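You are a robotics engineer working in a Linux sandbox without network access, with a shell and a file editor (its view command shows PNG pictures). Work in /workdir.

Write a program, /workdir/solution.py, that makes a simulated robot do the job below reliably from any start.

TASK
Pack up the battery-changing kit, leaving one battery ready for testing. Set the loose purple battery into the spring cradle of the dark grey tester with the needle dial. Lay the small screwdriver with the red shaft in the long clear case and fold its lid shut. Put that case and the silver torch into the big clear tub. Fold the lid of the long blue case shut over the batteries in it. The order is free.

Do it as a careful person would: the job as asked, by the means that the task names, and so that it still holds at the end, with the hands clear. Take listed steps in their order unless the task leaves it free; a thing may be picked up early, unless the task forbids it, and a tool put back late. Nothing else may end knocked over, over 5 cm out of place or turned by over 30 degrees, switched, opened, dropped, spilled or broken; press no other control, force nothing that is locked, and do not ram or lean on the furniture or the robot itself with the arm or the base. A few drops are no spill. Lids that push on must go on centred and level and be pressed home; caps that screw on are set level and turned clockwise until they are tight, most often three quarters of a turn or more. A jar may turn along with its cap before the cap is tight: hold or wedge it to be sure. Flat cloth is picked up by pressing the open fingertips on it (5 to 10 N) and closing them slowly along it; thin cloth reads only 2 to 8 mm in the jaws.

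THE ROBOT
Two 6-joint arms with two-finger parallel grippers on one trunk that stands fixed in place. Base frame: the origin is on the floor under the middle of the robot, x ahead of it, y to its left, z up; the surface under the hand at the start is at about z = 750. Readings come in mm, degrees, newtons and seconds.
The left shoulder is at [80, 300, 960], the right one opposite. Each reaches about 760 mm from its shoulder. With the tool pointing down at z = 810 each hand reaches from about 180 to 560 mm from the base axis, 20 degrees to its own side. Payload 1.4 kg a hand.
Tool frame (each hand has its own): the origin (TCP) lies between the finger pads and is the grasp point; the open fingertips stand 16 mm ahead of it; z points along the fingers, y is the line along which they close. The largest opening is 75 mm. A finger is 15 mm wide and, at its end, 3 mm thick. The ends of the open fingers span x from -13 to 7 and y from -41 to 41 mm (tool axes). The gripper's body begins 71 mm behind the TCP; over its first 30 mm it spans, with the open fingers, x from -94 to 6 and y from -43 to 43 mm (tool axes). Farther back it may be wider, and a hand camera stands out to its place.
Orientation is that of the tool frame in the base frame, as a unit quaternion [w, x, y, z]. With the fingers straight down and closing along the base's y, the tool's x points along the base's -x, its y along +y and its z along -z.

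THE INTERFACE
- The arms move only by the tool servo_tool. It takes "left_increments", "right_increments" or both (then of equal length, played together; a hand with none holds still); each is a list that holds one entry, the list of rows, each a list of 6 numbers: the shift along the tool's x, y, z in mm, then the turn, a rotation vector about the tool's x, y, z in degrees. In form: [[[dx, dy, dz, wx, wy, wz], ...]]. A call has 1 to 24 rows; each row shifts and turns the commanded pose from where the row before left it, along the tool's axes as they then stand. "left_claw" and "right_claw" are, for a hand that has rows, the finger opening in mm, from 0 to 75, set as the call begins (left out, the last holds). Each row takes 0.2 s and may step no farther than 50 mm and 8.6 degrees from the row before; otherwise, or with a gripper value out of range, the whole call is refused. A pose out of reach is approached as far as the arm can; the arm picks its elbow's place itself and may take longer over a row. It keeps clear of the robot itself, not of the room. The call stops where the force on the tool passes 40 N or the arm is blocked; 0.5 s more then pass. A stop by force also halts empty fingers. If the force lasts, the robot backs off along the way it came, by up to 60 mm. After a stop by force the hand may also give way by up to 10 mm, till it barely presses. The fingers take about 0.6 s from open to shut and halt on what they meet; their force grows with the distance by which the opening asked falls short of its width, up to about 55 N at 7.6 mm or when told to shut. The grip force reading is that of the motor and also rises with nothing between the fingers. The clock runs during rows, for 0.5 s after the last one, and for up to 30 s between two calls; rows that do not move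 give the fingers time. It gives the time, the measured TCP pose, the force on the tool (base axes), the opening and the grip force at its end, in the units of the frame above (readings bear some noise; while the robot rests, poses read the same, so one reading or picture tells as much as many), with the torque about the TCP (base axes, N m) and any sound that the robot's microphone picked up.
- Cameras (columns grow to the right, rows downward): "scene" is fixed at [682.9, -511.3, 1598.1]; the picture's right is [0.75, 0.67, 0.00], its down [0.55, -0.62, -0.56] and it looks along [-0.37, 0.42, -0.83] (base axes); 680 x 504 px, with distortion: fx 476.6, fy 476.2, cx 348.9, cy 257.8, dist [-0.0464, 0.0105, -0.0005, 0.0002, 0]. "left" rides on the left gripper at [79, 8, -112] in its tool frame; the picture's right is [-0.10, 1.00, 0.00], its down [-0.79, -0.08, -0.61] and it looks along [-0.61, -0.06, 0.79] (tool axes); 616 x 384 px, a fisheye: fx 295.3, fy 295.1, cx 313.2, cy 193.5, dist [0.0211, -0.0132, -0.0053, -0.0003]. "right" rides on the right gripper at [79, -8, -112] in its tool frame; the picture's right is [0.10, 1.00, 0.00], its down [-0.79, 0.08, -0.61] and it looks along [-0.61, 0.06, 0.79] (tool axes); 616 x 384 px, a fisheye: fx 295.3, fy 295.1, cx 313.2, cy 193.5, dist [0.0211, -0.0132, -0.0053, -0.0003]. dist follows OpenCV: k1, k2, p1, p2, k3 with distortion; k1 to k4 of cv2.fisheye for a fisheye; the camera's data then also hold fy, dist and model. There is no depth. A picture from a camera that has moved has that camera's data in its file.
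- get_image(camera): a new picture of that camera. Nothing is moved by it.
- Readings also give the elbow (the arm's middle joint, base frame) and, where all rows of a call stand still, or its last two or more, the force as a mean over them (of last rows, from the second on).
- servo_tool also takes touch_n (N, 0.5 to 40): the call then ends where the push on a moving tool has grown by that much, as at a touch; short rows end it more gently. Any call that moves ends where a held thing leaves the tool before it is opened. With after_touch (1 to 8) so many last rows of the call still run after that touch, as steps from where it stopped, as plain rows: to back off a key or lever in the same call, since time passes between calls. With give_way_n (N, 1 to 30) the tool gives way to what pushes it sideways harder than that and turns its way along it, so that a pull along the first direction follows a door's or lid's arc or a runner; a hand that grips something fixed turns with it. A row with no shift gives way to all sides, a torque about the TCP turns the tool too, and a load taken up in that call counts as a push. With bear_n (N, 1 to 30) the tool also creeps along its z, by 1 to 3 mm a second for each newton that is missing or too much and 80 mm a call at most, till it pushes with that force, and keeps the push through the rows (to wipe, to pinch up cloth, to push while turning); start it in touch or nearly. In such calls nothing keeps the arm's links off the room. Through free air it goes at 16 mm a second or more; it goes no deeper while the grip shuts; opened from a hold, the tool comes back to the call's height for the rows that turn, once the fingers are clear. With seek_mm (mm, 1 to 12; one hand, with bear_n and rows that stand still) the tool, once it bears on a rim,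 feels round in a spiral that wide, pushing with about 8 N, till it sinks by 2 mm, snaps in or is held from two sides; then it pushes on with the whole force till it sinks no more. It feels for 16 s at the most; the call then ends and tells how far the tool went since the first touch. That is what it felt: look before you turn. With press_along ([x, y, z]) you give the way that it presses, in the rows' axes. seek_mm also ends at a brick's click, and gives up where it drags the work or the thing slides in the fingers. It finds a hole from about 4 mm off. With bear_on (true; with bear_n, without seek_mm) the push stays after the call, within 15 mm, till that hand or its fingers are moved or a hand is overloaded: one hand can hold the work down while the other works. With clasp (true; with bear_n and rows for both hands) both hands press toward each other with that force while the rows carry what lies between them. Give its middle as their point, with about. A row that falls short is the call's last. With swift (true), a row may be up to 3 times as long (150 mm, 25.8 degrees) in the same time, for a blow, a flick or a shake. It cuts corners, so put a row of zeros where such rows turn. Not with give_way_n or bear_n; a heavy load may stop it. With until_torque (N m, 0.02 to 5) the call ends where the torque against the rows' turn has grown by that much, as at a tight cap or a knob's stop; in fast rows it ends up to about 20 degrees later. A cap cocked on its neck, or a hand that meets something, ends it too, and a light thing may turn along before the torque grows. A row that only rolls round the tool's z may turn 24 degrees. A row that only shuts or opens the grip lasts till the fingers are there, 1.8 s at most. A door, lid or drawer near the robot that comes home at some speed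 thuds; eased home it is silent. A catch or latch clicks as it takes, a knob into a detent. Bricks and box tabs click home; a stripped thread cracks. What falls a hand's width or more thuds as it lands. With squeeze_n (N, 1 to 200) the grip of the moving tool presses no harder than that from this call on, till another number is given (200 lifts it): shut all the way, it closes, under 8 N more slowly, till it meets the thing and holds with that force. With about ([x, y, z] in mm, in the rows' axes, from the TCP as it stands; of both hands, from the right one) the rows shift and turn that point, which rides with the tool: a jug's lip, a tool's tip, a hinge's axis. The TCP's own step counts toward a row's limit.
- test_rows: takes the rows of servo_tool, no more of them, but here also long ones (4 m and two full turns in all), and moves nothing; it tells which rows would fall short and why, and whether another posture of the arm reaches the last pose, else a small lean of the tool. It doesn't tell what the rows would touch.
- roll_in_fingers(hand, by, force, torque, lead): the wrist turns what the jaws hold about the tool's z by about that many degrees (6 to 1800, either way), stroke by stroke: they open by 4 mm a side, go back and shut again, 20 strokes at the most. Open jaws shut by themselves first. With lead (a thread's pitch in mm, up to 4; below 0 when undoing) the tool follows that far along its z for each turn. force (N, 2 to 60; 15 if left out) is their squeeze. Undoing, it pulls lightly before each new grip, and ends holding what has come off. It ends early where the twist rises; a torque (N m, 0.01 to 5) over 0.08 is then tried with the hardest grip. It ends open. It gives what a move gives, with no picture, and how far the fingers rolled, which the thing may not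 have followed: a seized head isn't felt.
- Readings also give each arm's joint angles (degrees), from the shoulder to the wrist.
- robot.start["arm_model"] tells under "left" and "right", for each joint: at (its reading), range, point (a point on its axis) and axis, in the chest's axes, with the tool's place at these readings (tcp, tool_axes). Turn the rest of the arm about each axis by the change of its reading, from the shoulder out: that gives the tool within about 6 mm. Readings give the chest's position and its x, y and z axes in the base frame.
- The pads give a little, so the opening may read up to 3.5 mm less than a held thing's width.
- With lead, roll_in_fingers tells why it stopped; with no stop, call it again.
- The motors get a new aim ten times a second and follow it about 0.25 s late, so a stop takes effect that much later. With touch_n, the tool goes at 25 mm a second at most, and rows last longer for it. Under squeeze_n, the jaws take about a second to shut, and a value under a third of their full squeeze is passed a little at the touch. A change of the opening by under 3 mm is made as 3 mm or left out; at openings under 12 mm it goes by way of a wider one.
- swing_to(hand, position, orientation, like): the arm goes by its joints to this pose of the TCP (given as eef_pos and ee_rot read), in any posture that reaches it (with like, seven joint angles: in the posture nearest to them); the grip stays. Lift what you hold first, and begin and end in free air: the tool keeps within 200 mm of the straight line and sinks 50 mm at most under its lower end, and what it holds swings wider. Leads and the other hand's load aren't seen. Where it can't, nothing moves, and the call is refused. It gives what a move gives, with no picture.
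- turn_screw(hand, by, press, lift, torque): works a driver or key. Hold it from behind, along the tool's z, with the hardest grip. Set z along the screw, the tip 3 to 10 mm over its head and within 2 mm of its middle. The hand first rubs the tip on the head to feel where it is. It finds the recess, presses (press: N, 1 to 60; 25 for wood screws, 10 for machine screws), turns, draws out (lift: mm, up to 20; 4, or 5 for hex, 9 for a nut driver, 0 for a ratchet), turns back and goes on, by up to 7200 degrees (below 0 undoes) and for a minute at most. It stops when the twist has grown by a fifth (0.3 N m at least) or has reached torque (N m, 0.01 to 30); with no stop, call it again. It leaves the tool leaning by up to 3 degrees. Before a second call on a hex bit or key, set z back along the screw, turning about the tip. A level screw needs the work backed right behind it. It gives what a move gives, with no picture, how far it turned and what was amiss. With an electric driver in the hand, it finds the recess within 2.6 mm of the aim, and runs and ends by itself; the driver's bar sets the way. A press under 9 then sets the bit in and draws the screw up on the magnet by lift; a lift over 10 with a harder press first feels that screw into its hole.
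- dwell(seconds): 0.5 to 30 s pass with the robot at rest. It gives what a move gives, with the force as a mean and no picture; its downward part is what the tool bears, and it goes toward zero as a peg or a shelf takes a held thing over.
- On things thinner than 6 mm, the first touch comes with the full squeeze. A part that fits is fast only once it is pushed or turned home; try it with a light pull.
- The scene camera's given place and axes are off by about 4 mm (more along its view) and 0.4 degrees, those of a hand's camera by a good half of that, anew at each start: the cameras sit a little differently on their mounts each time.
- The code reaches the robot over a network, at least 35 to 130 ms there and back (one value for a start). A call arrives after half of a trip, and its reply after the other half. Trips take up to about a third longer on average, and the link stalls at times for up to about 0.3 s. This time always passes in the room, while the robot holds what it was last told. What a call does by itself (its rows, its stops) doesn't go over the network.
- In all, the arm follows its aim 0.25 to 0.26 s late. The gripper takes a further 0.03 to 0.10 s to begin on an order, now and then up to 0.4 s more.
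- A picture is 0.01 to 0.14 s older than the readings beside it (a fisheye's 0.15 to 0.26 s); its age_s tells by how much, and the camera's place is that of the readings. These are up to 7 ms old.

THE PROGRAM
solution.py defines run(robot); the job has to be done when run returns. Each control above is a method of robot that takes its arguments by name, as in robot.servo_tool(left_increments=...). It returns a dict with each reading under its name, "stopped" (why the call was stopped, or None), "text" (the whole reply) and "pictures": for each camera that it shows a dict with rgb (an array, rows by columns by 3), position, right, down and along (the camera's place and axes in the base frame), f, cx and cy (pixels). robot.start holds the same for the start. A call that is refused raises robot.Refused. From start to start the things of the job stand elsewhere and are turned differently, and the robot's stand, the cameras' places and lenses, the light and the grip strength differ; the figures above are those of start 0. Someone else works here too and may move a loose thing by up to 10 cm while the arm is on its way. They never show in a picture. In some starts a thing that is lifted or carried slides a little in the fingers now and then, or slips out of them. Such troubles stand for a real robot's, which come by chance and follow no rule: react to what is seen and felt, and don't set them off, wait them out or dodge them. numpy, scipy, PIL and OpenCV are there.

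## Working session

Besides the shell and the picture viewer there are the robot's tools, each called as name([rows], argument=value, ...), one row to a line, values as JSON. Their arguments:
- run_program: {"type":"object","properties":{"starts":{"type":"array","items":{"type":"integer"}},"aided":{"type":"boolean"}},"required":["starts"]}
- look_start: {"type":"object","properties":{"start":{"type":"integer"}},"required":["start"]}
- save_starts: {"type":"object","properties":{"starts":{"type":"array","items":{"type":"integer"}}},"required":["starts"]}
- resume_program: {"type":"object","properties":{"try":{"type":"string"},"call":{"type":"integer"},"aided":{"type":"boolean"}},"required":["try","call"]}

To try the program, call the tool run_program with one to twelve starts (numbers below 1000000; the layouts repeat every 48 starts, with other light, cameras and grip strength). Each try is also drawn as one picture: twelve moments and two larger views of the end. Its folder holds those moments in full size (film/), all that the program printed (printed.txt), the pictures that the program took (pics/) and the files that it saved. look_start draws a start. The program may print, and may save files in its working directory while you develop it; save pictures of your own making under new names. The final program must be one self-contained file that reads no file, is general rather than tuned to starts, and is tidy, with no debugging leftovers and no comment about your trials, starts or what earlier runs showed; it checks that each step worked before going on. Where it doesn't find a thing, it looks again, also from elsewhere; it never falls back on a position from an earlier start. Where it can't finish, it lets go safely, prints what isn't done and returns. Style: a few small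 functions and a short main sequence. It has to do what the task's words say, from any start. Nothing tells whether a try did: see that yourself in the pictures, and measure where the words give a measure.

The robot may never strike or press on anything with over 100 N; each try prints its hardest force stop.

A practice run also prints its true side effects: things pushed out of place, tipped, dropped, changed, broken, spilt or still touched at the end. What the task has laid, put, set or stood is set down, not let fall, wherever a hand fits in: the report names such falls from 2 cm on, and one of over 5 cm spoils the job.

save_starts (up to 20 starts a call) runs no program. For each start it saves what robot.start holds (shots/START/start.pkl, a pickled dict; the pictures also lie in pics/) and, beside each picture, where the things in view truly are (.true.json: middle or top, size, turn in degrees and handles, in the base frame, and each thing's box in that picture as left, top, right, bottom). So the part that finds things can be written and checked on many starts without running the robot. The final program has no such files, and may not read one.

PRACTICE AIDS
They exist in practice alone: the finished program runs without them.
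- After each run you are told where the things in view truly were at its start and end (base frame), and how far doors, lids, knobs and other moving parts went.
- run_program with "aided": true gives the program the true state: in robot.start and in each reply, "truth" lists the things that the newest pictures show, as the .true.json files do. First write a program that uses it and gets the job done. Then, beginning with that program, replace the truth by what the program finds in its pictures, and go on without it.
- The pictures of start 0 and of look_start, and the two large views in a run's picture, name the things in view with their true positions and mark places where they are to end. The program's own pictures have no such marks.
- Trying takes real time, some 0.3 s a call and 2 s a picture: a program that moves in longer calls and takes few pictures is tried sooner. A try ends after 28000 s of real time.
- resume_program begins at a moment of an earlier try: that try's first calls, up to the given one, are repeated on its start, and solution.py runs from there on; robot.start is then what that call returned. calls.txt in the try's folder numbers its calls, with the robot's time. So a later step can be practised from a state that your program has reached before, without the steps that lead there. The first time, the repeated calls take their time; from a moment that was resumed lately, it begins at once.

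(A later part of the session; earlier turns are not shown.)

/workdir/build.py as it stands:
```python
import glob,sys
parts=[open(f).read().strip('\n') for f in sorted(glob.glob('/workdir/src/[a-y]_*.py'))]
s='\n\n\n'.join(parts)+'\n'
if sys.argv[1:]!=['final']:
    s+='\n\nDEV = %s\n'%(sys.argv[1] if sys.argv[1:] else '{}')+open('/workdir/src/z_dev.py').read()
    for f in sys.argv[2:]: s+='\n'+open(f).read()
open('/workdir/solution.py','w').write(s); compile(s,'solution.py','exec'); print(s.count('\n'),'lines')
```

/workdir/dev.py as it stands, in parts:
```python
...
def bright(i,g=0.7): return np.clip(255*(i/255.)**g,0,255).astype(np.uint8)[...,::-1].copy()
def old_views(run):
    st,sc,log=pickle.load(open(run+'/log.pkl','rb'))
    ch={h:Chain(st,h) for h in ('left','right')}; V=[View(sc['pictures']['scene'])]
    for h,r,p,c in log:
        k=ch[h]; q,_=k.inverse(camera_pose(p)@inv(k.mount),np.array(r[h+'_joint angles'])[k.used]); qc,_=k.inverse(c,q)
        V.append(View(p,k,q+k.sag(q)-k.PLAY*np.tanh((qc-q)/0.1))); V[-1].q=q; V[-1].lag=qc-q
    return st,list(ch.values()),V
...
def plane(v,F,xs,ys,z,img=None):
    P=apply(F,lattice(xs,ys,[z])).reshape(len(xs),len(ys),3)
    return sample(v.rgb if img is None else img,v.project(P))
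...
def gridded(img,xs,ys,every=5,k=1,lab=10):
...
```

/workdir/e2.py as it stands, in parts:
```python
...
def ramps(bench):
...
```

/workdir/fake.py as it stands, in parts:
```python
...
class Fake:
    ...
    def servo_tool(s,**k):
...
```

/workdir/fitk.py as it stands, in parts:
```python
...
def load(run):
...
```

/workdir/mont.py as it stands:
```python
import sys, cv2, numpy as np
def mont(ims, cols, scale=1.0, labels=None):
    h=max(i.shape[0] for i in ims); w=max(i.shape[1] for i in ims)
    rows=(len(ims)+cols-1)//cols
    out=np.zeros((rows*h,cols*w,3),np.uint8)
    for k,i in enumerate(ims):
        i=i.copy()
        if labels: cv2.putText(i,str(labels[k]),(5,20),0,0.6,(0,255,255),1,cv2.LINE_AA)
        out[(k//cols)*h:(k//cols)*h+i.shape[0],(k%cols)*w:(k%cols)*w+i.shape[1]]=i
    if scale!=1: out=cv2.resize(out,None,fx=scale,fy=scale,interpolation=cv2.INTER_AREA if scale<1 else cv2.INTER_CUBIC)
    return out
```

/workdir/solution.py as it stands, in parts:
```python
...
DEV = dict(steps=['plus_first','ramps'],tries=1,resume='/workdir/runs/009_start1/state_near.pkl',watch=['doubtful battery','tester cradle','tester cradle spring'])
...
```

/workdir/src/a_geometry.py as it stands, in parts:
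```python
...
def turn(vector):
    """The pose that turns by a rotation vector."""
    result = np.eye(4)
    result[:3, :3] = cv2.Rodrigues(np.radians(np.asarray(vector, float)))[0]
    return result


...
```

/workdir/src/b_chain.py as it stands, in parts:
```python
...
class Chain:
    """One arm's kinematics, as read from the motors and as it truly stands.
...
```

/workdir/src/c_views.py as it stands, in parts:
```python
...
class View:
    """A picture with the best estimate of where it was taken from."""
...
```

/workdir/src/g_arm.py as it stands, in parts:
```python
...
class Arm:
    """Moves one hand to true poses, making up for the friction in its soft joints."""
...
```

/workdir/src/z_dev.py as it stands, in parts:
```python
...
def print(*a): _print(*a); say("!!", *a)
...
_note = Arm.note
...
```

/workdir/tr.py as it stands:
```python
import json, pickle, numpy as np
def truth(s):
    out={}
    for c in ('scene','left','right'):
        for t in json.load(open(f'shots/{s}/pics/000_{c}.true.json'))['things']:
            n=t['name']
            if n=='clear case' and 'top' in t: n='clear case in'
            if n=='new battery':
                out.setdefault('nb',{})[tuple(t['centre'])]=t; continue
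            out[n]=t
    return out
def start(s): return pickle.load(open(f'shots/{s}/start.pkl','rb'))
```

resume_program(try="009_start1", call=75, aided=true)

```text
start 1: the program ran to its end; ended at 191 s after 86 calls; force stops 0; side effects: none; picture: runs/010_start1/film.png
truly, at the start (base frame, mm): doubtful battery middle [548.0, 366.0, 757.0], turned 98.0 degrees; tester cradle top [554.0, 212.0, 760.0], turned -90.0 degrees; small screwdriver middle [232.0, 246.0, 757.0], turned 94.0 degrees; clear case top [366.0, 250.0, 754.0], turned 58.0 degrees; clear case lid middle [330.0, 273.0, 804.0], turned to 95.0 degrees (shut 0.0, open 95.0); clear case middle [366.0, 250.0, 759.0], turned 58.0 degrees; clear plastic tub middle [430.0, -5.0, 808.0], turned -90.0 degrees; torch middle [250.0, -3.0, 772.0], turned 90.0 degrees; blue case lid middle [433.0, -275.0, 808.0], turned to 90.0 degrees (shut 0.0, open 95.0); blue case middle [390.0, -275.0, 760.0], turned -90.0 degrees; new battery middle [403.0, -217.0, 761.0], turned 94.0 degrees; new battery middle [386.0, -211.0, 761.0], turned -91.0 degrees; new battery middle [370.0, -209.0, 761.0], turned -88.0 degrees; notebook middle [580.0, -430.0, 756.0], turned -6.0 degrees; remote control middle [562.0, 640.0, 763.0], turned -86.0 degrees; yellow duster middle [473.0, -692.0, 751.0], its own corners [[363.0, -599.0, 751.0], [378.0, -796.0, 752.0], [576.0, -781.0, 752.0], [561.0, -585.0, 752.0]], 100% lying open
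truly, at the end (base frame, mm): doubtful battery middle [560.0, 208.0, 767.0], turned -90.0 degrees; tester cradle top [559.0, 208.0, 760.0], turned -90.0 degrees; small screwdriver middle [370.0, 241.0, 761.0], turned 57.0 degrees; clear case top [367.0, 249.0, 754.0], turned 58.0 degrees; clear case lid middle [367.0, 249.0, 774.0], turned to -0.0 degrees (shut 0.0, open 95.0); clear case middle [367.0, 249.0, 759.0], turned 58.0 degrees; clear plastic tub middle [430.0, -5.0, 808.0], turned -90.0 degrees; torch middle [250.0, -3.0, 772.0], turned 90.0 degrees; blue case lid middle [433.0, -275.0, 808.0], turned to 90.0 degrees (shut 0.0, open 95.0); test button middle [583.0, 210.0, 773.0], slid to -0.0 (shut 0.0, open 3.0); tester cradle spring middle [559.0, 235.0, 767.0], slid to 2.8 (shut 0.0, open 6.0); tester needle middle [611.0, 221.0, 774.0], turned to -50.0 degrees (shut -50.0, open 50.0); battery tester middle [595.0, 210.0, 764.0], turned -90.0 degrees; plush bee middle [667.0, 517.0, 778.0]; yellow duster middle [473.0, -692.0, 751.0], its own corners [[363.0, -599.0, 751.0], [378.0, -796.0, 752.0], [576.0, -781.0, 752.0], [561.0, -585.0, 752.0]], 100% lying open; pink case lid middle [886.0, 24.0, 777.0], turned to -0.0 degrees (shut 0.0, open 95.0)
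truly, parts that move: clear case lid turns from 0 (shut) to 95 (open) degrees: 95 at the start, -0 to 95 on the way, -0 at the end; blue case lid turns from 0 (shut) to 95 (open) degrees: 90 at the start, 90 to 90 on the way, 90 at the end; tester cradle spring slides from 0 (shut) to 6 (open) mm: -0 at the start, -0 to 3 on the way, 2.8 at the end; test button slides from 0 (shut) to 3 (open) mm: -0 at the start, -0 to -0 on the way, -0 at the end; pink case lid turns from 0 (shut) to 95 (open) degrees: -0 at the start, -0 to -0 on the way, -0 at the end; tester needle turns from -50 (shut) to 50 (open) degrees: -50 at the start, -50 to -50 on the way, -50 at the end
```

```bash
cd /workdir; sed -e 's/doubtful /B/g; s/tester cr/T/g; s/\.0\b//g' runs/010_start1/log.txt | head -40 | cut -c1-230; cat > t32.py <<'E'
from dev import *
R=pickle.load(open('runs/010_start1/ramps.pkl','rb'))
A=np.array([r[0] for r in R]);M=np.array([r[1] for r in R])
for a,m in zip(A,M): print((a-A[0]).round(2),(m-A[0]).round(2))
E
python3 t32.py
```

```text
== plus_first t 0 call 75
  #76 t120.9 l (553.3 212.7 798.6) z [  0.4  24.2 -97. ] F [-4.9  1.1 -0.9] gap 13 26.9 B [553, 216, 788] y-90 ft[775, 801] | T [554, 212, 760] y-90
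   settled [ 0.4  0.3  0.7 -0.1 -0.2  0. ] lag [ 0.1  0.8 -0.7  0.5  0.3  0.3]
  #77 t122.5 l (552.9 215 785.3) z [ -0.2  24.  -97.1] F [-3.7  0.4  3.7] gap 13 26.9 B [552, 216, 774] y-90 ft[761, 787] | T [554, 212, 760] y-90
   look 0 (#78) own [-0.27, -0.4, 0.21, -0.02, 0.05, 0.05] matches 109 0.2s B [552, 216, 774] y-90 ft[761, 787] T [554, 212, 760] y-90
  #79 t123.7 l (554 211 787.3) z [  0.3  24.4 -97. ] F [-0.3  0.8 -0.2] gap 13 26.9 B [554, 215, 776] y-90 ft[763, 789] | T [554, 212, 760] y-90
  #80 t124.6 l (554.2 205.7 786.7) z [  0.6  23.4 -97.2] F [-4.5  1.7  0. ] gap 13 27.2 B [554, 210, 776] y-90 ft[763, 789] | T [554, 211, 760] y-89
   look 1 (#81) own [-0.31, 0.35, 0.51, 0.07, 0.01, 0.04] matches 123 0.2s B [554, 210, 776] y-90 ft[763, 789] T [554, 211, 760] y-89
  #82 t125.6 l (554.8 209.5 786.1) z [  0.8  18.2 -98.3] F [ 5.2 -0.9  1.5] gap 13 26 B [554, 209, 774] y-90 ft[762, 786] | T [554, 209, 760] y-89
  #83 t126.5 l (554.7 210.4 787.3) z [  1.   11.9 -99.3] F [ 6.6 -2.1  1.5] gap 13 26.6 B [555, 209, 775] y-90 ft[765, 786] | T [554, 209, 760] y-89
  #84 t127.2 l (554.8 211.2 785.9) z [  0.6   6.4 -99.8] F [ 4.9 -1.   3.9] gap 13 26.7 B [555, 209, 774] y-90 ft[765, 784] | T [554, 209, 760] y-89
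  #85 t128 l (554.3 212.4 781) z [   0.6    1.3 -100. ] F [ 1.2 -0.9  2.7] gap 13 27.1 B [555, 210, 769] y-90 ft[762, 777] | T [554, 210, 760] y-90
  #86 t128.7 l (554.4 212.8 779.3) z [ -0.1  -3.4 -99.9] F [-1.9  0.4  2.9] gap 13 27.1 B [555, 210, 768] y-90 ft[760, 776] | T [554, 210, 760] y-90
   look 2 (#87) own [-0.08, -0.09, 0.03, 0.03, -0.03, 0.03] matches 158 0.2s B [555, 210, 768] y-90 ft[760, 776] T [554, 210, 760] y-90 T 3
  #88 t129.7 l (554.5 211.1 779.2) z [  0.2  -3.2 -99.9] F [ 1.3 -0.5  4.6] gap 13 26.7 B [555, 210, 768] y-90 ft[760, 775] | T [554, 210, 760] y-90 | T 3
  #89 t130.5 l (554.4 210.5 779) z [ -0.1  -3.2 -99.9] F [-1.8  0.8  4.4] gap 13 27 B [555, 210, 768] y-90 ft[760, 775] | T [554, 210, 760] y-90 | T 3
  #90 t131.2 l (554.3 210.2 779) z [  0.2  -3.2 -99.9] F [5.1 0.4 5.6] gap 13 27.3 B [555, 210, 768] y-90 ft[760, 775] | T [554, 210, 760] y-90 | T 3
  #91 t132 l (554.2 209.8 778.6) z [  0.2  -3.2 -99.9] F [ 2.9 -0.3  7.1] gap 13 26.7 B [555, 210, 768] y-90 ft[760, 775] | T [554, 210, 760] y-90 | T 3
  #92 t132.7 l (554.3 210.4 778.6) z [  0.1  -3.4 -99.9] F [1.9 0.5 6.2] gap 13 27.3 B [555, 210, 768] y-90 ft[760, 775] | T [554, 210, 760] y-90 | T 3
  #93 t133.5 l (554.5 210.6 778.5) z [  0.1  -3.4 -99.9] F [-0.4  0.6  6.5] gap 13 26.9 B [555, 210, 768] y-90 ft[760, 775] | T [554, 210, 760] y-90 | T 3
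  #94 t134.2 l (554.5 210.7 778.7) z [  0.5  -3.2 -99.9] F [7.4 1.4 7.3] gap 13 26.9 B [555, 210, 768] y-90 ft[760, 775] | T [554, 210, 760] y-90 | T 3
  #95 t135 l (554.2 210.6 778.5) z [  0.5  -3.6 -99.9] F [3.7 1.1 8. ] gap 13 26.8 B [555, 210, 768] y-90 ft[760, 775] | T [554, 210, 760] y-90 | T 3
   look 3 (#96) own [0.22, 0.33, 0.14, 0.05, 0.01, 0.01] matches 167 0.2s B [555, 210, 768] y-90 ft[760, 775] T [554, 210, 760] y-90 T 3
  #97 t136.2 l (558.5 208.5 778.5) z [  2.8  -4.6 -99.9] F [3.  1.6 6.4] gap 19 0.1 B [562, 208, 767] y-90 ft[760, 775] | T [562, 208, 760] y-90 | T 2.9
  #98 t138.1 l (559.3 210.3 800.6) z [  2.1  -4.4 -99.9] F [-0.4 -0.8 -2.5] gap 19 0.1 B [560, 208, 767] y-90 ft[760, 775] | T [559, 208, 760] y-90 | T 2.8
   look 4 (#99) own [-0.46, -0.3, 0.23, 0.02, 0.01, -0.02] matches 213 0.2s B [560, 208, 767] y-90 ft[760, 775] T [559, 208, 760] y-90 T 2.8
== ramps t 138.1 call 99
  #100 t140.2 l (558.7 207.5 861.4) z [  0.1  -4.5 -99.9] F [ 8.9 -0.5  0.7] gap 19 0.1 B [560, 208, 767] y-90 ft[760, 775] | T [559, 208, 760] y-90 | T 2.8
  #101 t140.9 l (557.5 208.7 857.2) z [ -0.6  -4.3 -99.9] F [ 2.1 -0.2 -0.2] gap 19 0 B [560, 208, 767] y-90 ft[760, 775] | T [559, 208, 760] y-90 | T 2.8
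  #102 t141.6 l (561 208.6 855.9) z [  0.1  -4.3 -99.9] F [ 8.  -0.8  0.9] gap 19 0.1 B [560, 208, 767] y-90 ft[760, 775] | T [559, 208, 760] y-90 | T 2.8
  #103 t142.5 l (555.7 209.2 852.9) z [ -2.1  -4.1 -99.9] F [-5.4  1.1  0.5] gap 19 0 B [560, 208, 767] y-90 ft[760, 775] | T [559, 208, 760] y-90 | T 2.8
  #104 t143.3 l (558.7 208.7 853.3) z [ -1.   -3.9 -99.9] F [ 2.2 -0.8 -0.5] gap 19 0.1 B [560, 208, 767] y-90 ft[760, 775] | T [559, 208, 760] y-90 | T 2.8
  #105 t144 l (552.3 209.9 847.6) z [ -3.3  -3.8 -99.9] F [-8.8  1.1 -2. ] gap 19 0 B [560, 208, 767] y-90 ft[760, 775] | T [559, 208, 760] y-90 | T 2.8
  #106 t144.8 l (553.7 209.4 851.5) z [ -2.5  -3.9 -99.9] F [ 3.   1.  -0.1] gap 19 0.1 B [560, 208, 767] y-90 ft[760, 775] | T [559, 208, 760] y-90 | T 2.8
  #107 t145.5 l (551.8 209.2 849.9) z [ -3.5  -3.7 -99.9] F [ 3.8 -0.2 -0.2] gap 19 0 B [560, 208, 767] y-90 ft[760, 775] | T [559, 208, 760] y-90 | T 2.8
  #108 t146.4 l (552.3 209.8 849.9) z [ -3.3  -3.9 -99.9] F [ 9.5  0.4 -0.2] gap 19 0 B [560, 208, 767] y-90 ft[760, 775] | T [559, 208, 760] y-90 | T 2.8
  #109 t147.2 l (553.9 209.4 850.1) z [ -3.1  -3.8 -99.9] F [ 4.2 -0.1  1.5] gap 19 0 B [560, 208, 767] y-90 ft[760, 775] | T [559, 208, 760] y-90 | T 2.8
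  #110 t148 l (547.8 210.6 842.8) z [ -5.9  -2.8 -99.8] F [-4.5  0.3 -1.4] gap 19 0 B [560, 208, 767] y-90 ft[760, 775] | T [559, 208, 760] y-90 | T 2.8
  #111 t148.7 l (550.4 210.2 844.9) z [ -4.8  -2.9 -99.8] F [-1.9  0.2  0.4] gap 19 0.1 B [560, 208, 767] y-90 ft[760, 775] | T [559, 208, 760] y-90 | T 2.8
  #112 t149.5 l (545.8 210.5 841.5) z [ -6.5  -2.8 -99.7] F [-11.    1.8  -0.9] gap 19 0.1 B [560, 208, 767] y-90 ft[760, 775] | T [559, 208, 760] y-90 | T 2.8
[0. 0. 0. 0. 0. 0.] [ 0.04 -0.48  1.87 -0.98  0.05  0.2 ]
[0.03 0.14 0.14 0.1  0.1  0.08] [-0.01  1.23 -1.22  0.    0.04  0.13]
[0.06 0.29 0.29 0.19 0.19 0.16] [-0.01  0.63  0.66  0.    0.07  0.13]
[0.1  0.43 0.43 0.29 0.29 0.24] [ 0.05  1.14 -0.48  0.    0.23  0.19]
[0.13 0.58 0.58 0.38 0.38 0.32] [ 0.02 -0.15  3.58 -1.31  0.2   0.06]
[0.16 0.72 0.72 0.48 0.48 0.4 ] [ 0.06 -0.26  2.88 -0.99  0.22  0.19]
[0.19 0.86 0.86 0.58 0.58 0.48] [ 0.1   0.03  2.68 -0.51  0.27  0.15]
[0.22 1.01 1.01 0.67 0.67 0.56] [ 0.04 -0.22  3.19 -0.85  0.18  0.49]
[0.26 1.15 1.15 0.77 0.77 0.64] [0.08 0.74 1.24 0.   0.24 0.53]
[0.29 1.3  1.3  0.86 0.86 0.72] [0.14 0.65 3.02 0.   0.64 0.66]
[0.32 1.44 1.44 0.96 0.96 0.8 ] [0.16 0.81 2.21 0.   0.65 0.69]
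[0.35 1.58 1.58 1.06 1.06 0.88] [ 0.16  0.14  4.36 -0.5   0.62  0.6 ]
[0.38 1.73 1.73 1.15 1.15 0.96] [ 0.2  -0.21  5.13 -1.07  0.62  0.64]
[0.4 1.8 1.8 1.2 1.2 1. ] [ 0.28  0.03  4.52 -0.53  0.92  0.82]
[0.37 1.66 1.66 1.1  1.1  0.92] [0.31 0.9  3.07 0.   0.9  0.76]
[0.34 1.51 1.51 1.01 1.01 0.84] [0.29 0.8  2.89 0.   0.85 0.82]
[0.3  1.37 1.37 0.91 0.91 0.76] [ 0.23  0.32  3.85 -0.63  0.96  0.78]
[0.27 1.22 1.22 0.82 0.82 0.68] [ 0.29  0.66  2.9  -0.03  0.96  0.83]
[0.24 1.08 1.08 0.72 0.72 0.6 ] [0.18 1.23 0.6  0.   0.86 0.73]
[0.21 0.94 0.94 0.62 0.62 0.52] [ 0.17 -0.14  4.39 -1.14  0.75  0.7 ]
[0.18 0.79 0.79 0.53 0.53 0.44] [ 0.29  0.33  2.02 -0.37  0.82  0.77]
[0.14 0.65 0.65 0.43 0.43 0.36] [0.15 0.83 0.92 0.   0.83 0.63]
[0.11 0.5  0.5  0.34 0.34 0.28] [ 0.21  0.95 -0.09  0.    0.77  0.69]
[0.08 0.36 0.36 0.24 0.24 0.2 ] [ 0.1   0.19  2.19 -0.74  0.37  0.48]
[0.05 0.22 0.22 0.14 0.14 0.12] [ 0.2  -0.12  1.93 -1.06  0.51  0.36]
[0.02 0.07 0.07 0.05 0.05 0.04] [ 0.17  0.36  0.46 -0.24  0.52  0.42]
[-0.02 -0.07 -0.07 -0.05 -0.05 -0.04] [ 0.07  0.36  0.45 -0.32  0.13  0.31]
[-0.05 -0.22 -0.22 -0.14 -0.14 -0.12] [ 0.1   0.4  -0.14 -0.49  0.09  0.11]
[-0.08 -0.36 -0.36 -0.24 -0.24 -0.2 ] [ 0.17 -0.83  1.33 -1.3   0.21  0.03]
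[-0.11 -0.5  -0.5  -0.34 -0.34 -0.28] [ 0.06  0.74 -2.75  0.    0.23  0.  ]
[-0.14 -0.65 -0.65 -0.43 -0.43 -0.36] [ 0.    0.49 -2.44  0.   -0.16 -0.13]
[-0.18 -0.79 -0.79 -0.53 -0.53 -0.44] [-0.02  0.17 -2.    0.   -0.07 -0.15]
[-0.21 -0.94 -0.94 -0.62 -0.62 -0.52] [ 0.02 -0.07 -1.57 -0.39 -0.13 -0.1 ]
[-0.24 -1.08 -1.08 -0.72 -0.72 -0.6 ] [-0.04  1.02 -5.21  0.   -0.41 -0.14]
[-0.27 -1.22 -1.22 -0.82 -0.82 -0.68] [-0.04 -0.23 -2.34 -0.05 -0.5  -0.07]
[-0.3  -1.37 -1.37 -0.91 -0.91 -0.76] [-0.05 -1.75 -0.54 -1.62 -0.43 -0.53]
[-0.34 -1.51 -1.51 -1.01 -1.01 -0.84] [-0.15  1.14 -6.17  0.   -0.77 -0.55]
[-0.37 -1.66 -1.66 -1.1  -1.1  -0.92] [-0.14 -0.61 -2.   -0.66 -0.79 -0.56]
[-0.4 -1.8 -1.8 -1.2 -1.2 -1. ] [-0.11 -0.7  -3.37 -0.5  -0.72 -0.49]
[-0.37 -1.66 -1.66 -1.1  -1.1  -0.92] [-0.14 -0.11 -3.85  0.   -0.77 -0.54]
[-0.34 -1.51 -1.51 -1.01 -1.01 -0.84] [-0.13  0.09 -4.03  0.   -0.77 -0.53]
[-0.3  -1.37 -1.37 -0.91 -0.91 -0.76] [-0.13 -1.18 -1.34 -0.9  -0.78 -0.54]
[-0.27 -1.22 -1.22 -0.82 -0.82 -0.68] [-0.13 -1.56  0.1  -1.48 -0.81 -0.55]
[-0.24 -1.08 -1.08 -0.72 -0.72 -0.6 ] [-0.09 -0.03 -3.23  0.   -0.73 -0.52]
[-0.21 -0.94 -0.94 -0.62 -0.62 -0.52] [-0.14 -1.38  0.34 -1.26 -0.68 -0.58]
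[-0.18 -0.79 -0.79 -0.53 -0.53 -0.44] [-0.07 -0.38 -1.04 -0.55 -0.7  -0.51]
[-0.14 -0.65 -0.65 -0.43 -0.43 -0.36] [-0.15 -1.45  1.41 -1.53 -0.64 -0.12]
[-0.11 -0.5  -0.5  -0.34 -0.34 -0.28] [-0.04 -0.25 -1.74  0.   -0.48 -0.17]
[-0.08 -0.36 -0.36 -0.24 -0.24 -0.2 ] [ 0.02  0.27 -1.36  0.   -0.36 -0.3 ]
[-0.05 -0.22 -0.22 -0.14 -0.14 -0.12] [ 0.01  0.72 -1.14  0.   -0.26 -0.16]
[-0.02 -0.07 -0.07 -0.05 -0.05 -0.04] [ 0.05 -0.76  2.45 -1.7  -0.32 -0.12]
[0.02 0.07 0.07 0.05 0.05 0.04] [-0.01  0.4  -0.24 -0.01 -0.33 -0.18]
[0.05 0.22 0.22 0.14 0.14 0.12] [ 0.05 -0.06  0.89 -0.28 -0.28  0.19]
[0.08 0.36 0.36 0.24 0.24 0.2 ] [ 0.1  -0.55  2.57 -0.91 -0.24  0.23]
[0.11 0.5  0.5  0.34 0.34 0.28] [ 0.06 -0.24  1.52 -0.33 -0.22  0.2 ]
[0.14 0.65 0.65 0.43 0.43 0.36] [ 0.11  0.52 -0.14  0.    0.09  0.25]
[0.18 0.79 0.79 0.53 0.53 0.44] [0.11 0.82 1.25 0.   0.16 0.14]
[0.21 0.94 0.94 0.62 0.62 0.52] [0.08 0.63 2.22 0.   0.13 0.52]
[0.21 0.94 0.94 0.62 0.62 0.52] [ 0.06  0.42  2.61 -0.2   0.06  0.49]
[0.21 0.94 0.94 0.62 0.62 0.52] [ 0.06  0.42  2.61 -0.2   0.06  0.49]
[0.21 0.94 0.94 0.62 0.62 0.52] [ 0.06  0.43  2.57 -0.17  0.06  0.49]
```

```bash
cd /workdir
python3 - <<'E'
import pickle,numpy as np
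R=pickle.load(open('/workdir/runs/010_start1/ramps.pkl','rb')); print(R[0][0].round(1))
E
cat > e3.py <<'E'
def run(robot):
    arms = [Arm(robot, s) for s in ("left", "right")]; R = []
    def both(aims, n=1):
        rows = [a.rows(a.aim, q) for a, q in zip(arms, aims)]; m = max(len(r) for r in rows) + n - 1
        rows = [r + [[0.0] * 6] * (m - len(r)) for r in rows]
        rep = robot.servo_tool(left_increments=[rows[0]], right_increments=[rows[1]])
        for a, q in zip(arms, aims): _note(a, rep); a.aim = q
        R.append(dict(aim=np.array(aims), mot=np.array([a.motors for a in arms]), rep={k: v for k, v in rep.items() if k != "pictures"}))
    B = np.array([[20, 35, 75, 60, 90, 0], [20, 48, 48, 55, 90, 0.]])
    both(B, 3)
    F = np.array([0.4, 1.5, 1.5, 1.2, 1.2, 1.0])
    for u in np.r_[np.arange(0, 1, .08), np.arange(1, -1, -.08), np.arange(-1, 0.1, .08)]: both(B + u * F)
    for u in np.r_[np.arange(0.1, 1, .1), np.arange(1, -1, -.1)]: both(B + u * F, 4)
    for k in range(3): both(B - F)
    pickle.dump(R, open("ramps.pkl", "wb"))
E
python3 build.py "{}" e3.py
```

```text
[ 4.6 67.9 26.5 88.  87.7 91.9]
1402 lines
```

run_program(starts=[1], aided=true)

```text
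start 1: the program ran to its end; ended at 86 s after 85 calls; force stops 0; side effects: none; picture: runs/011_start1/film.png
truly, at the start (base frame, mm): doubtful battery middle [548.0, 366.0, 757.0], turned 98.0 degrees; tester cradle top [554.0, 212.0, 760.0], turned -90.0 degrees; small screwdriver middle [232.0, 246.0, 757.0], turned 94.0 degrees; clear case top [366.0, 250.0, 754.0], turned 58.0 degrees; clear case lid middle [330.0, 273.0, 804.0], turned to 95.0 degrees (shut 0.0, open 95.0); clear case middle [366.0, 250.0, 759.0], turned 58.0 degrees; clear plastic tub middle [430.0, -5.0, 808.0], turned -90.0 degrees; torch middle [250.0, -3.0, 772.0], turned 90.0 degrees; blue case lid middle [433.0, -275.0, 808.0], turned to 90.0 degrees (shut 0.0, open 95.0); blue case middle [390.0, -275.0, 760.0], turned -90.0 degrees; new battery middle [403.0, -217.0, 761.0], turned 94.0 degrees; new battery middle [386.0, -211.0, 761.0], turned -91.0 degrees; new battery middle [370.0, -209.0, 761.0], turned -88.0 degrees; notebook middle [580.0, -430.0, 756.0], turned -6.0 degrees; remote control middle [562.0, 640.0, 763.0], turned -86.0 degrees; yellow duster middle [473.0, -692.0, 751.0], its own corners [[363.0, -599.0, 751.0], [378.0, -796.0, 752.0], [576.0, -781.0, 752.0], [561.0, -585.0, 752.0]], 100% lying open
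truly, at the end (base frame, mm): doubtful battery middle [548.0, 366.0, 757.0], turned 98.0 degrees; tester cradle top [554.0, 212.0, 760.0], turned -90.0 degrees; small screwdriver middle [232.0, 246.0, 757.0], turned 94.0 degrees; clear case top [366.0, 250.0, 754.0], turned 58.0 degrees; clear case lid middle [330.0, 273.0, 804.0], turned to 95.0 degrees (shut 0.0, open 95.0); clear case middle [366.0, 250.0, 759.0], turned 58.0 degrees; clear plastic tub middle [430.0, -5.0, 808.0], turned -90.0 degrees; torch middle [250.0, -3.0, 772.0], turned 90.0 degrees; blue case lid middle [433.0, -275.0, 808.0], turned to 90.0 degrees (shut 0.0, open 95.0); test button middle [578.0, 215.0, 773.0], slid to -0.0 (shut 0.0, open 3.0); tester cradle spring middle [554.0, 237.0, 767.0], slid to -0.0 (shut 0.0, open 6.0); battery tester middle [590.0, 215.0, 764.0], turned -90.0 degrees; new battery middle [403.0, -217.0, 761.0], turned 94.0 degrees; new battery middle [386.0, -211.0, 761.0], turned -91.0 degrees; new battery middle [370.0, -209.0, 761.0], turned -88.0 degrees; blue case middle [390.0, -275.0, 760.0], turned -90.0 degrees
truly, parts that move: clear case lid turns from 0 (shut) to 95 (open) degrees: 95 at the start, 95 to 95 on the way, 95 at the end; blue case lid turns from 0 (shut) to 95 (open) degrees: 90 at the start, 90 to 90 on the way, 90 at the end; tester cradle spring slides from 0 (shut) to 6 (open) mm: -0 at the start, -0 to -0 on the way, -0 at the end; test button slides from 0 (shut) to 3 (open) mm: -0 at the start, -0 to -0 on the way, -0 at the end
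```

```bash
cd /workdir; cat > t32.py <<'E'
from dev import *
R=pickle.load(open('runs/011_start1/ramps.pkl','rb'))
A=np.array([r['aim'] for r in R]);M=np.array([r['mot'] for r in R])
J=np.array([[np.delete(r['rep'][s+'_joint angles'],2) for s in ('left','right')] for r in R])
W,H=600,200; ims=[]
for j in range(6):
    row=[]
    for k in range(2):
        im=np.full((H,W,3),255,np.uint8); sc=40 if j else 120
        for D,c in ((A,(0,0,0)),(M,(255,0,0)),(J,(0,0,255))):
            y=D[:,k,j]-A[0,k,j]; P=np.c_[np.arange(len(y))*7,H/2-y*sc].astype(np.int32); cv2.polylines(im,[P],False,c,1,cv2.LINE_AA)
        cv2.putText(im,'J%d'%(j+1),(5,20),0,0.6,(0,0,0)); row.append(im)
    ims.append(np.hstack(row))
cv2.imwrite('v/a.png',np.vstack(ims))
print(R[5]['rep']['text'])
E
python3 t32.py
```

```text
t: 8.1
left_eef_pos: [451.4, 157.6, 903.1]
left_ee_rot: [0.079, 0.171, 0.982, -0.012]
left_contact_force: [-5.8, 3.1, -1.9]
left_moment: [-0.09, -0.08, -0.04]
left_finger_gap: 74.9
left_gripper_force: 0.1
left_joint angles: [20.1, 34.8, 0.0, 75.6, 60.4, 90.2, 0.2]
left_elbow: [220.1, 240.9, 1177.1]
right_eef_pos: [567.7, -114.8, 934.1]
right_ee_rot: [0.238, -0.167, 0.956, 0.043]
right_contact_force: [-9.6, -4.1, -2.5]
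right_moment: [0.07, -0.04, -0.01]
right_finger_gap: 74.9
right_gripper_force: 0.0
right_joint angles: [20.0, 48.0, 0.0, 48.8, 55.2, 90.0, 0.2]
right_elbow: [263.1, -226.0, 1137.2]
left joints allow a turn about the tool's z of: [120.0, -120.0]
right joints allow a turn about the tool's z of: [120.0, -120.0]
chest position: [-0.1, -0.0, 959.9]
chest axes: [[1.0, 0.0, 0.0], [0.0, 1.0, 0.0], [0.0, 0.0, 1.0]]
```

View /workdir/v/a.png

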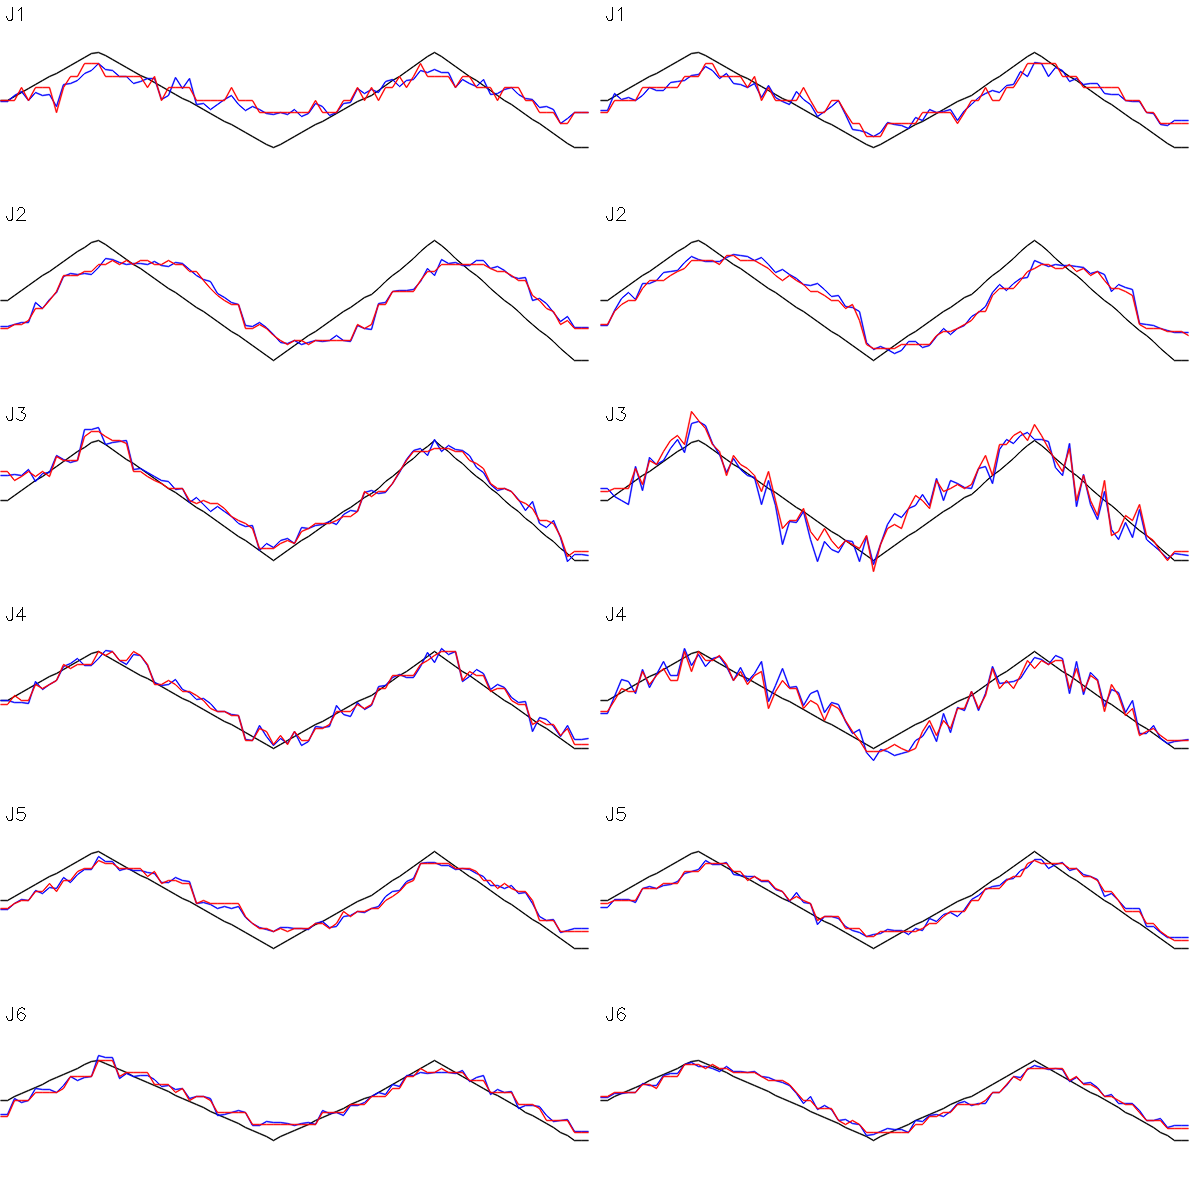

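```bash
cd /workdir
cat >> dev.py <<'E'
def shots(run):
    st,S=pickle.load(open(run+'/shots.pkl','rb'))
    try: ch={h:Chain(st,h) for h in ('left','right')}
    except Exception: s0=start(int(run.split('start')[1])); ch={h:Chain(s0,h) for h in ('left','right')}
    def get(i):
        s=S[i]; k=ch.get(s['side'])
        if k: k.errors=s['errors']
        v=View(s['lens'],k,s['links'],s['gap'] or 0); v.pose=s['pose']; v.shot=s; return v
    return get,S
def tile(ims,n,f='v/a.png'):
    h,w=max(i.shape[0] for i in ims),max(i.shape[1] for i in ims)
    ims=[np.pad(i,((0,h-i.shape[0]),(0,w-i.shape[1]),(0,0))) for i in ims]
    while len(ims)%n: ims.append(ims[0]*0)
    cv2.imwrite(f,np.vstack([np.hstack(ims[i:i+n]) for i in range(0,len(ims),n)]))
E
cat > t33.py <<'E'
from dev import *
get,S=shots('runs/008_start1')
F=S[28]['things']['clear case']; print(F[:3,3])
ims=[]
for i in (17,27,28,18,20):
    v=get(i); xs=np.arange(-55,55,0.25); ys=np.arange(-125,125,0.25)
    ims.append(gridded(bright(plane(v,F@turn(-90*Z),xs,ys,21)),xs,ys,every=10))
ims.append(cv2.resize(bright(get(28).rgb),None,fx=1.14,fy=1.14))
tile(ims,2)
E
python3 t33.py
```

```text
[366.61 248.62 750.  ]
```

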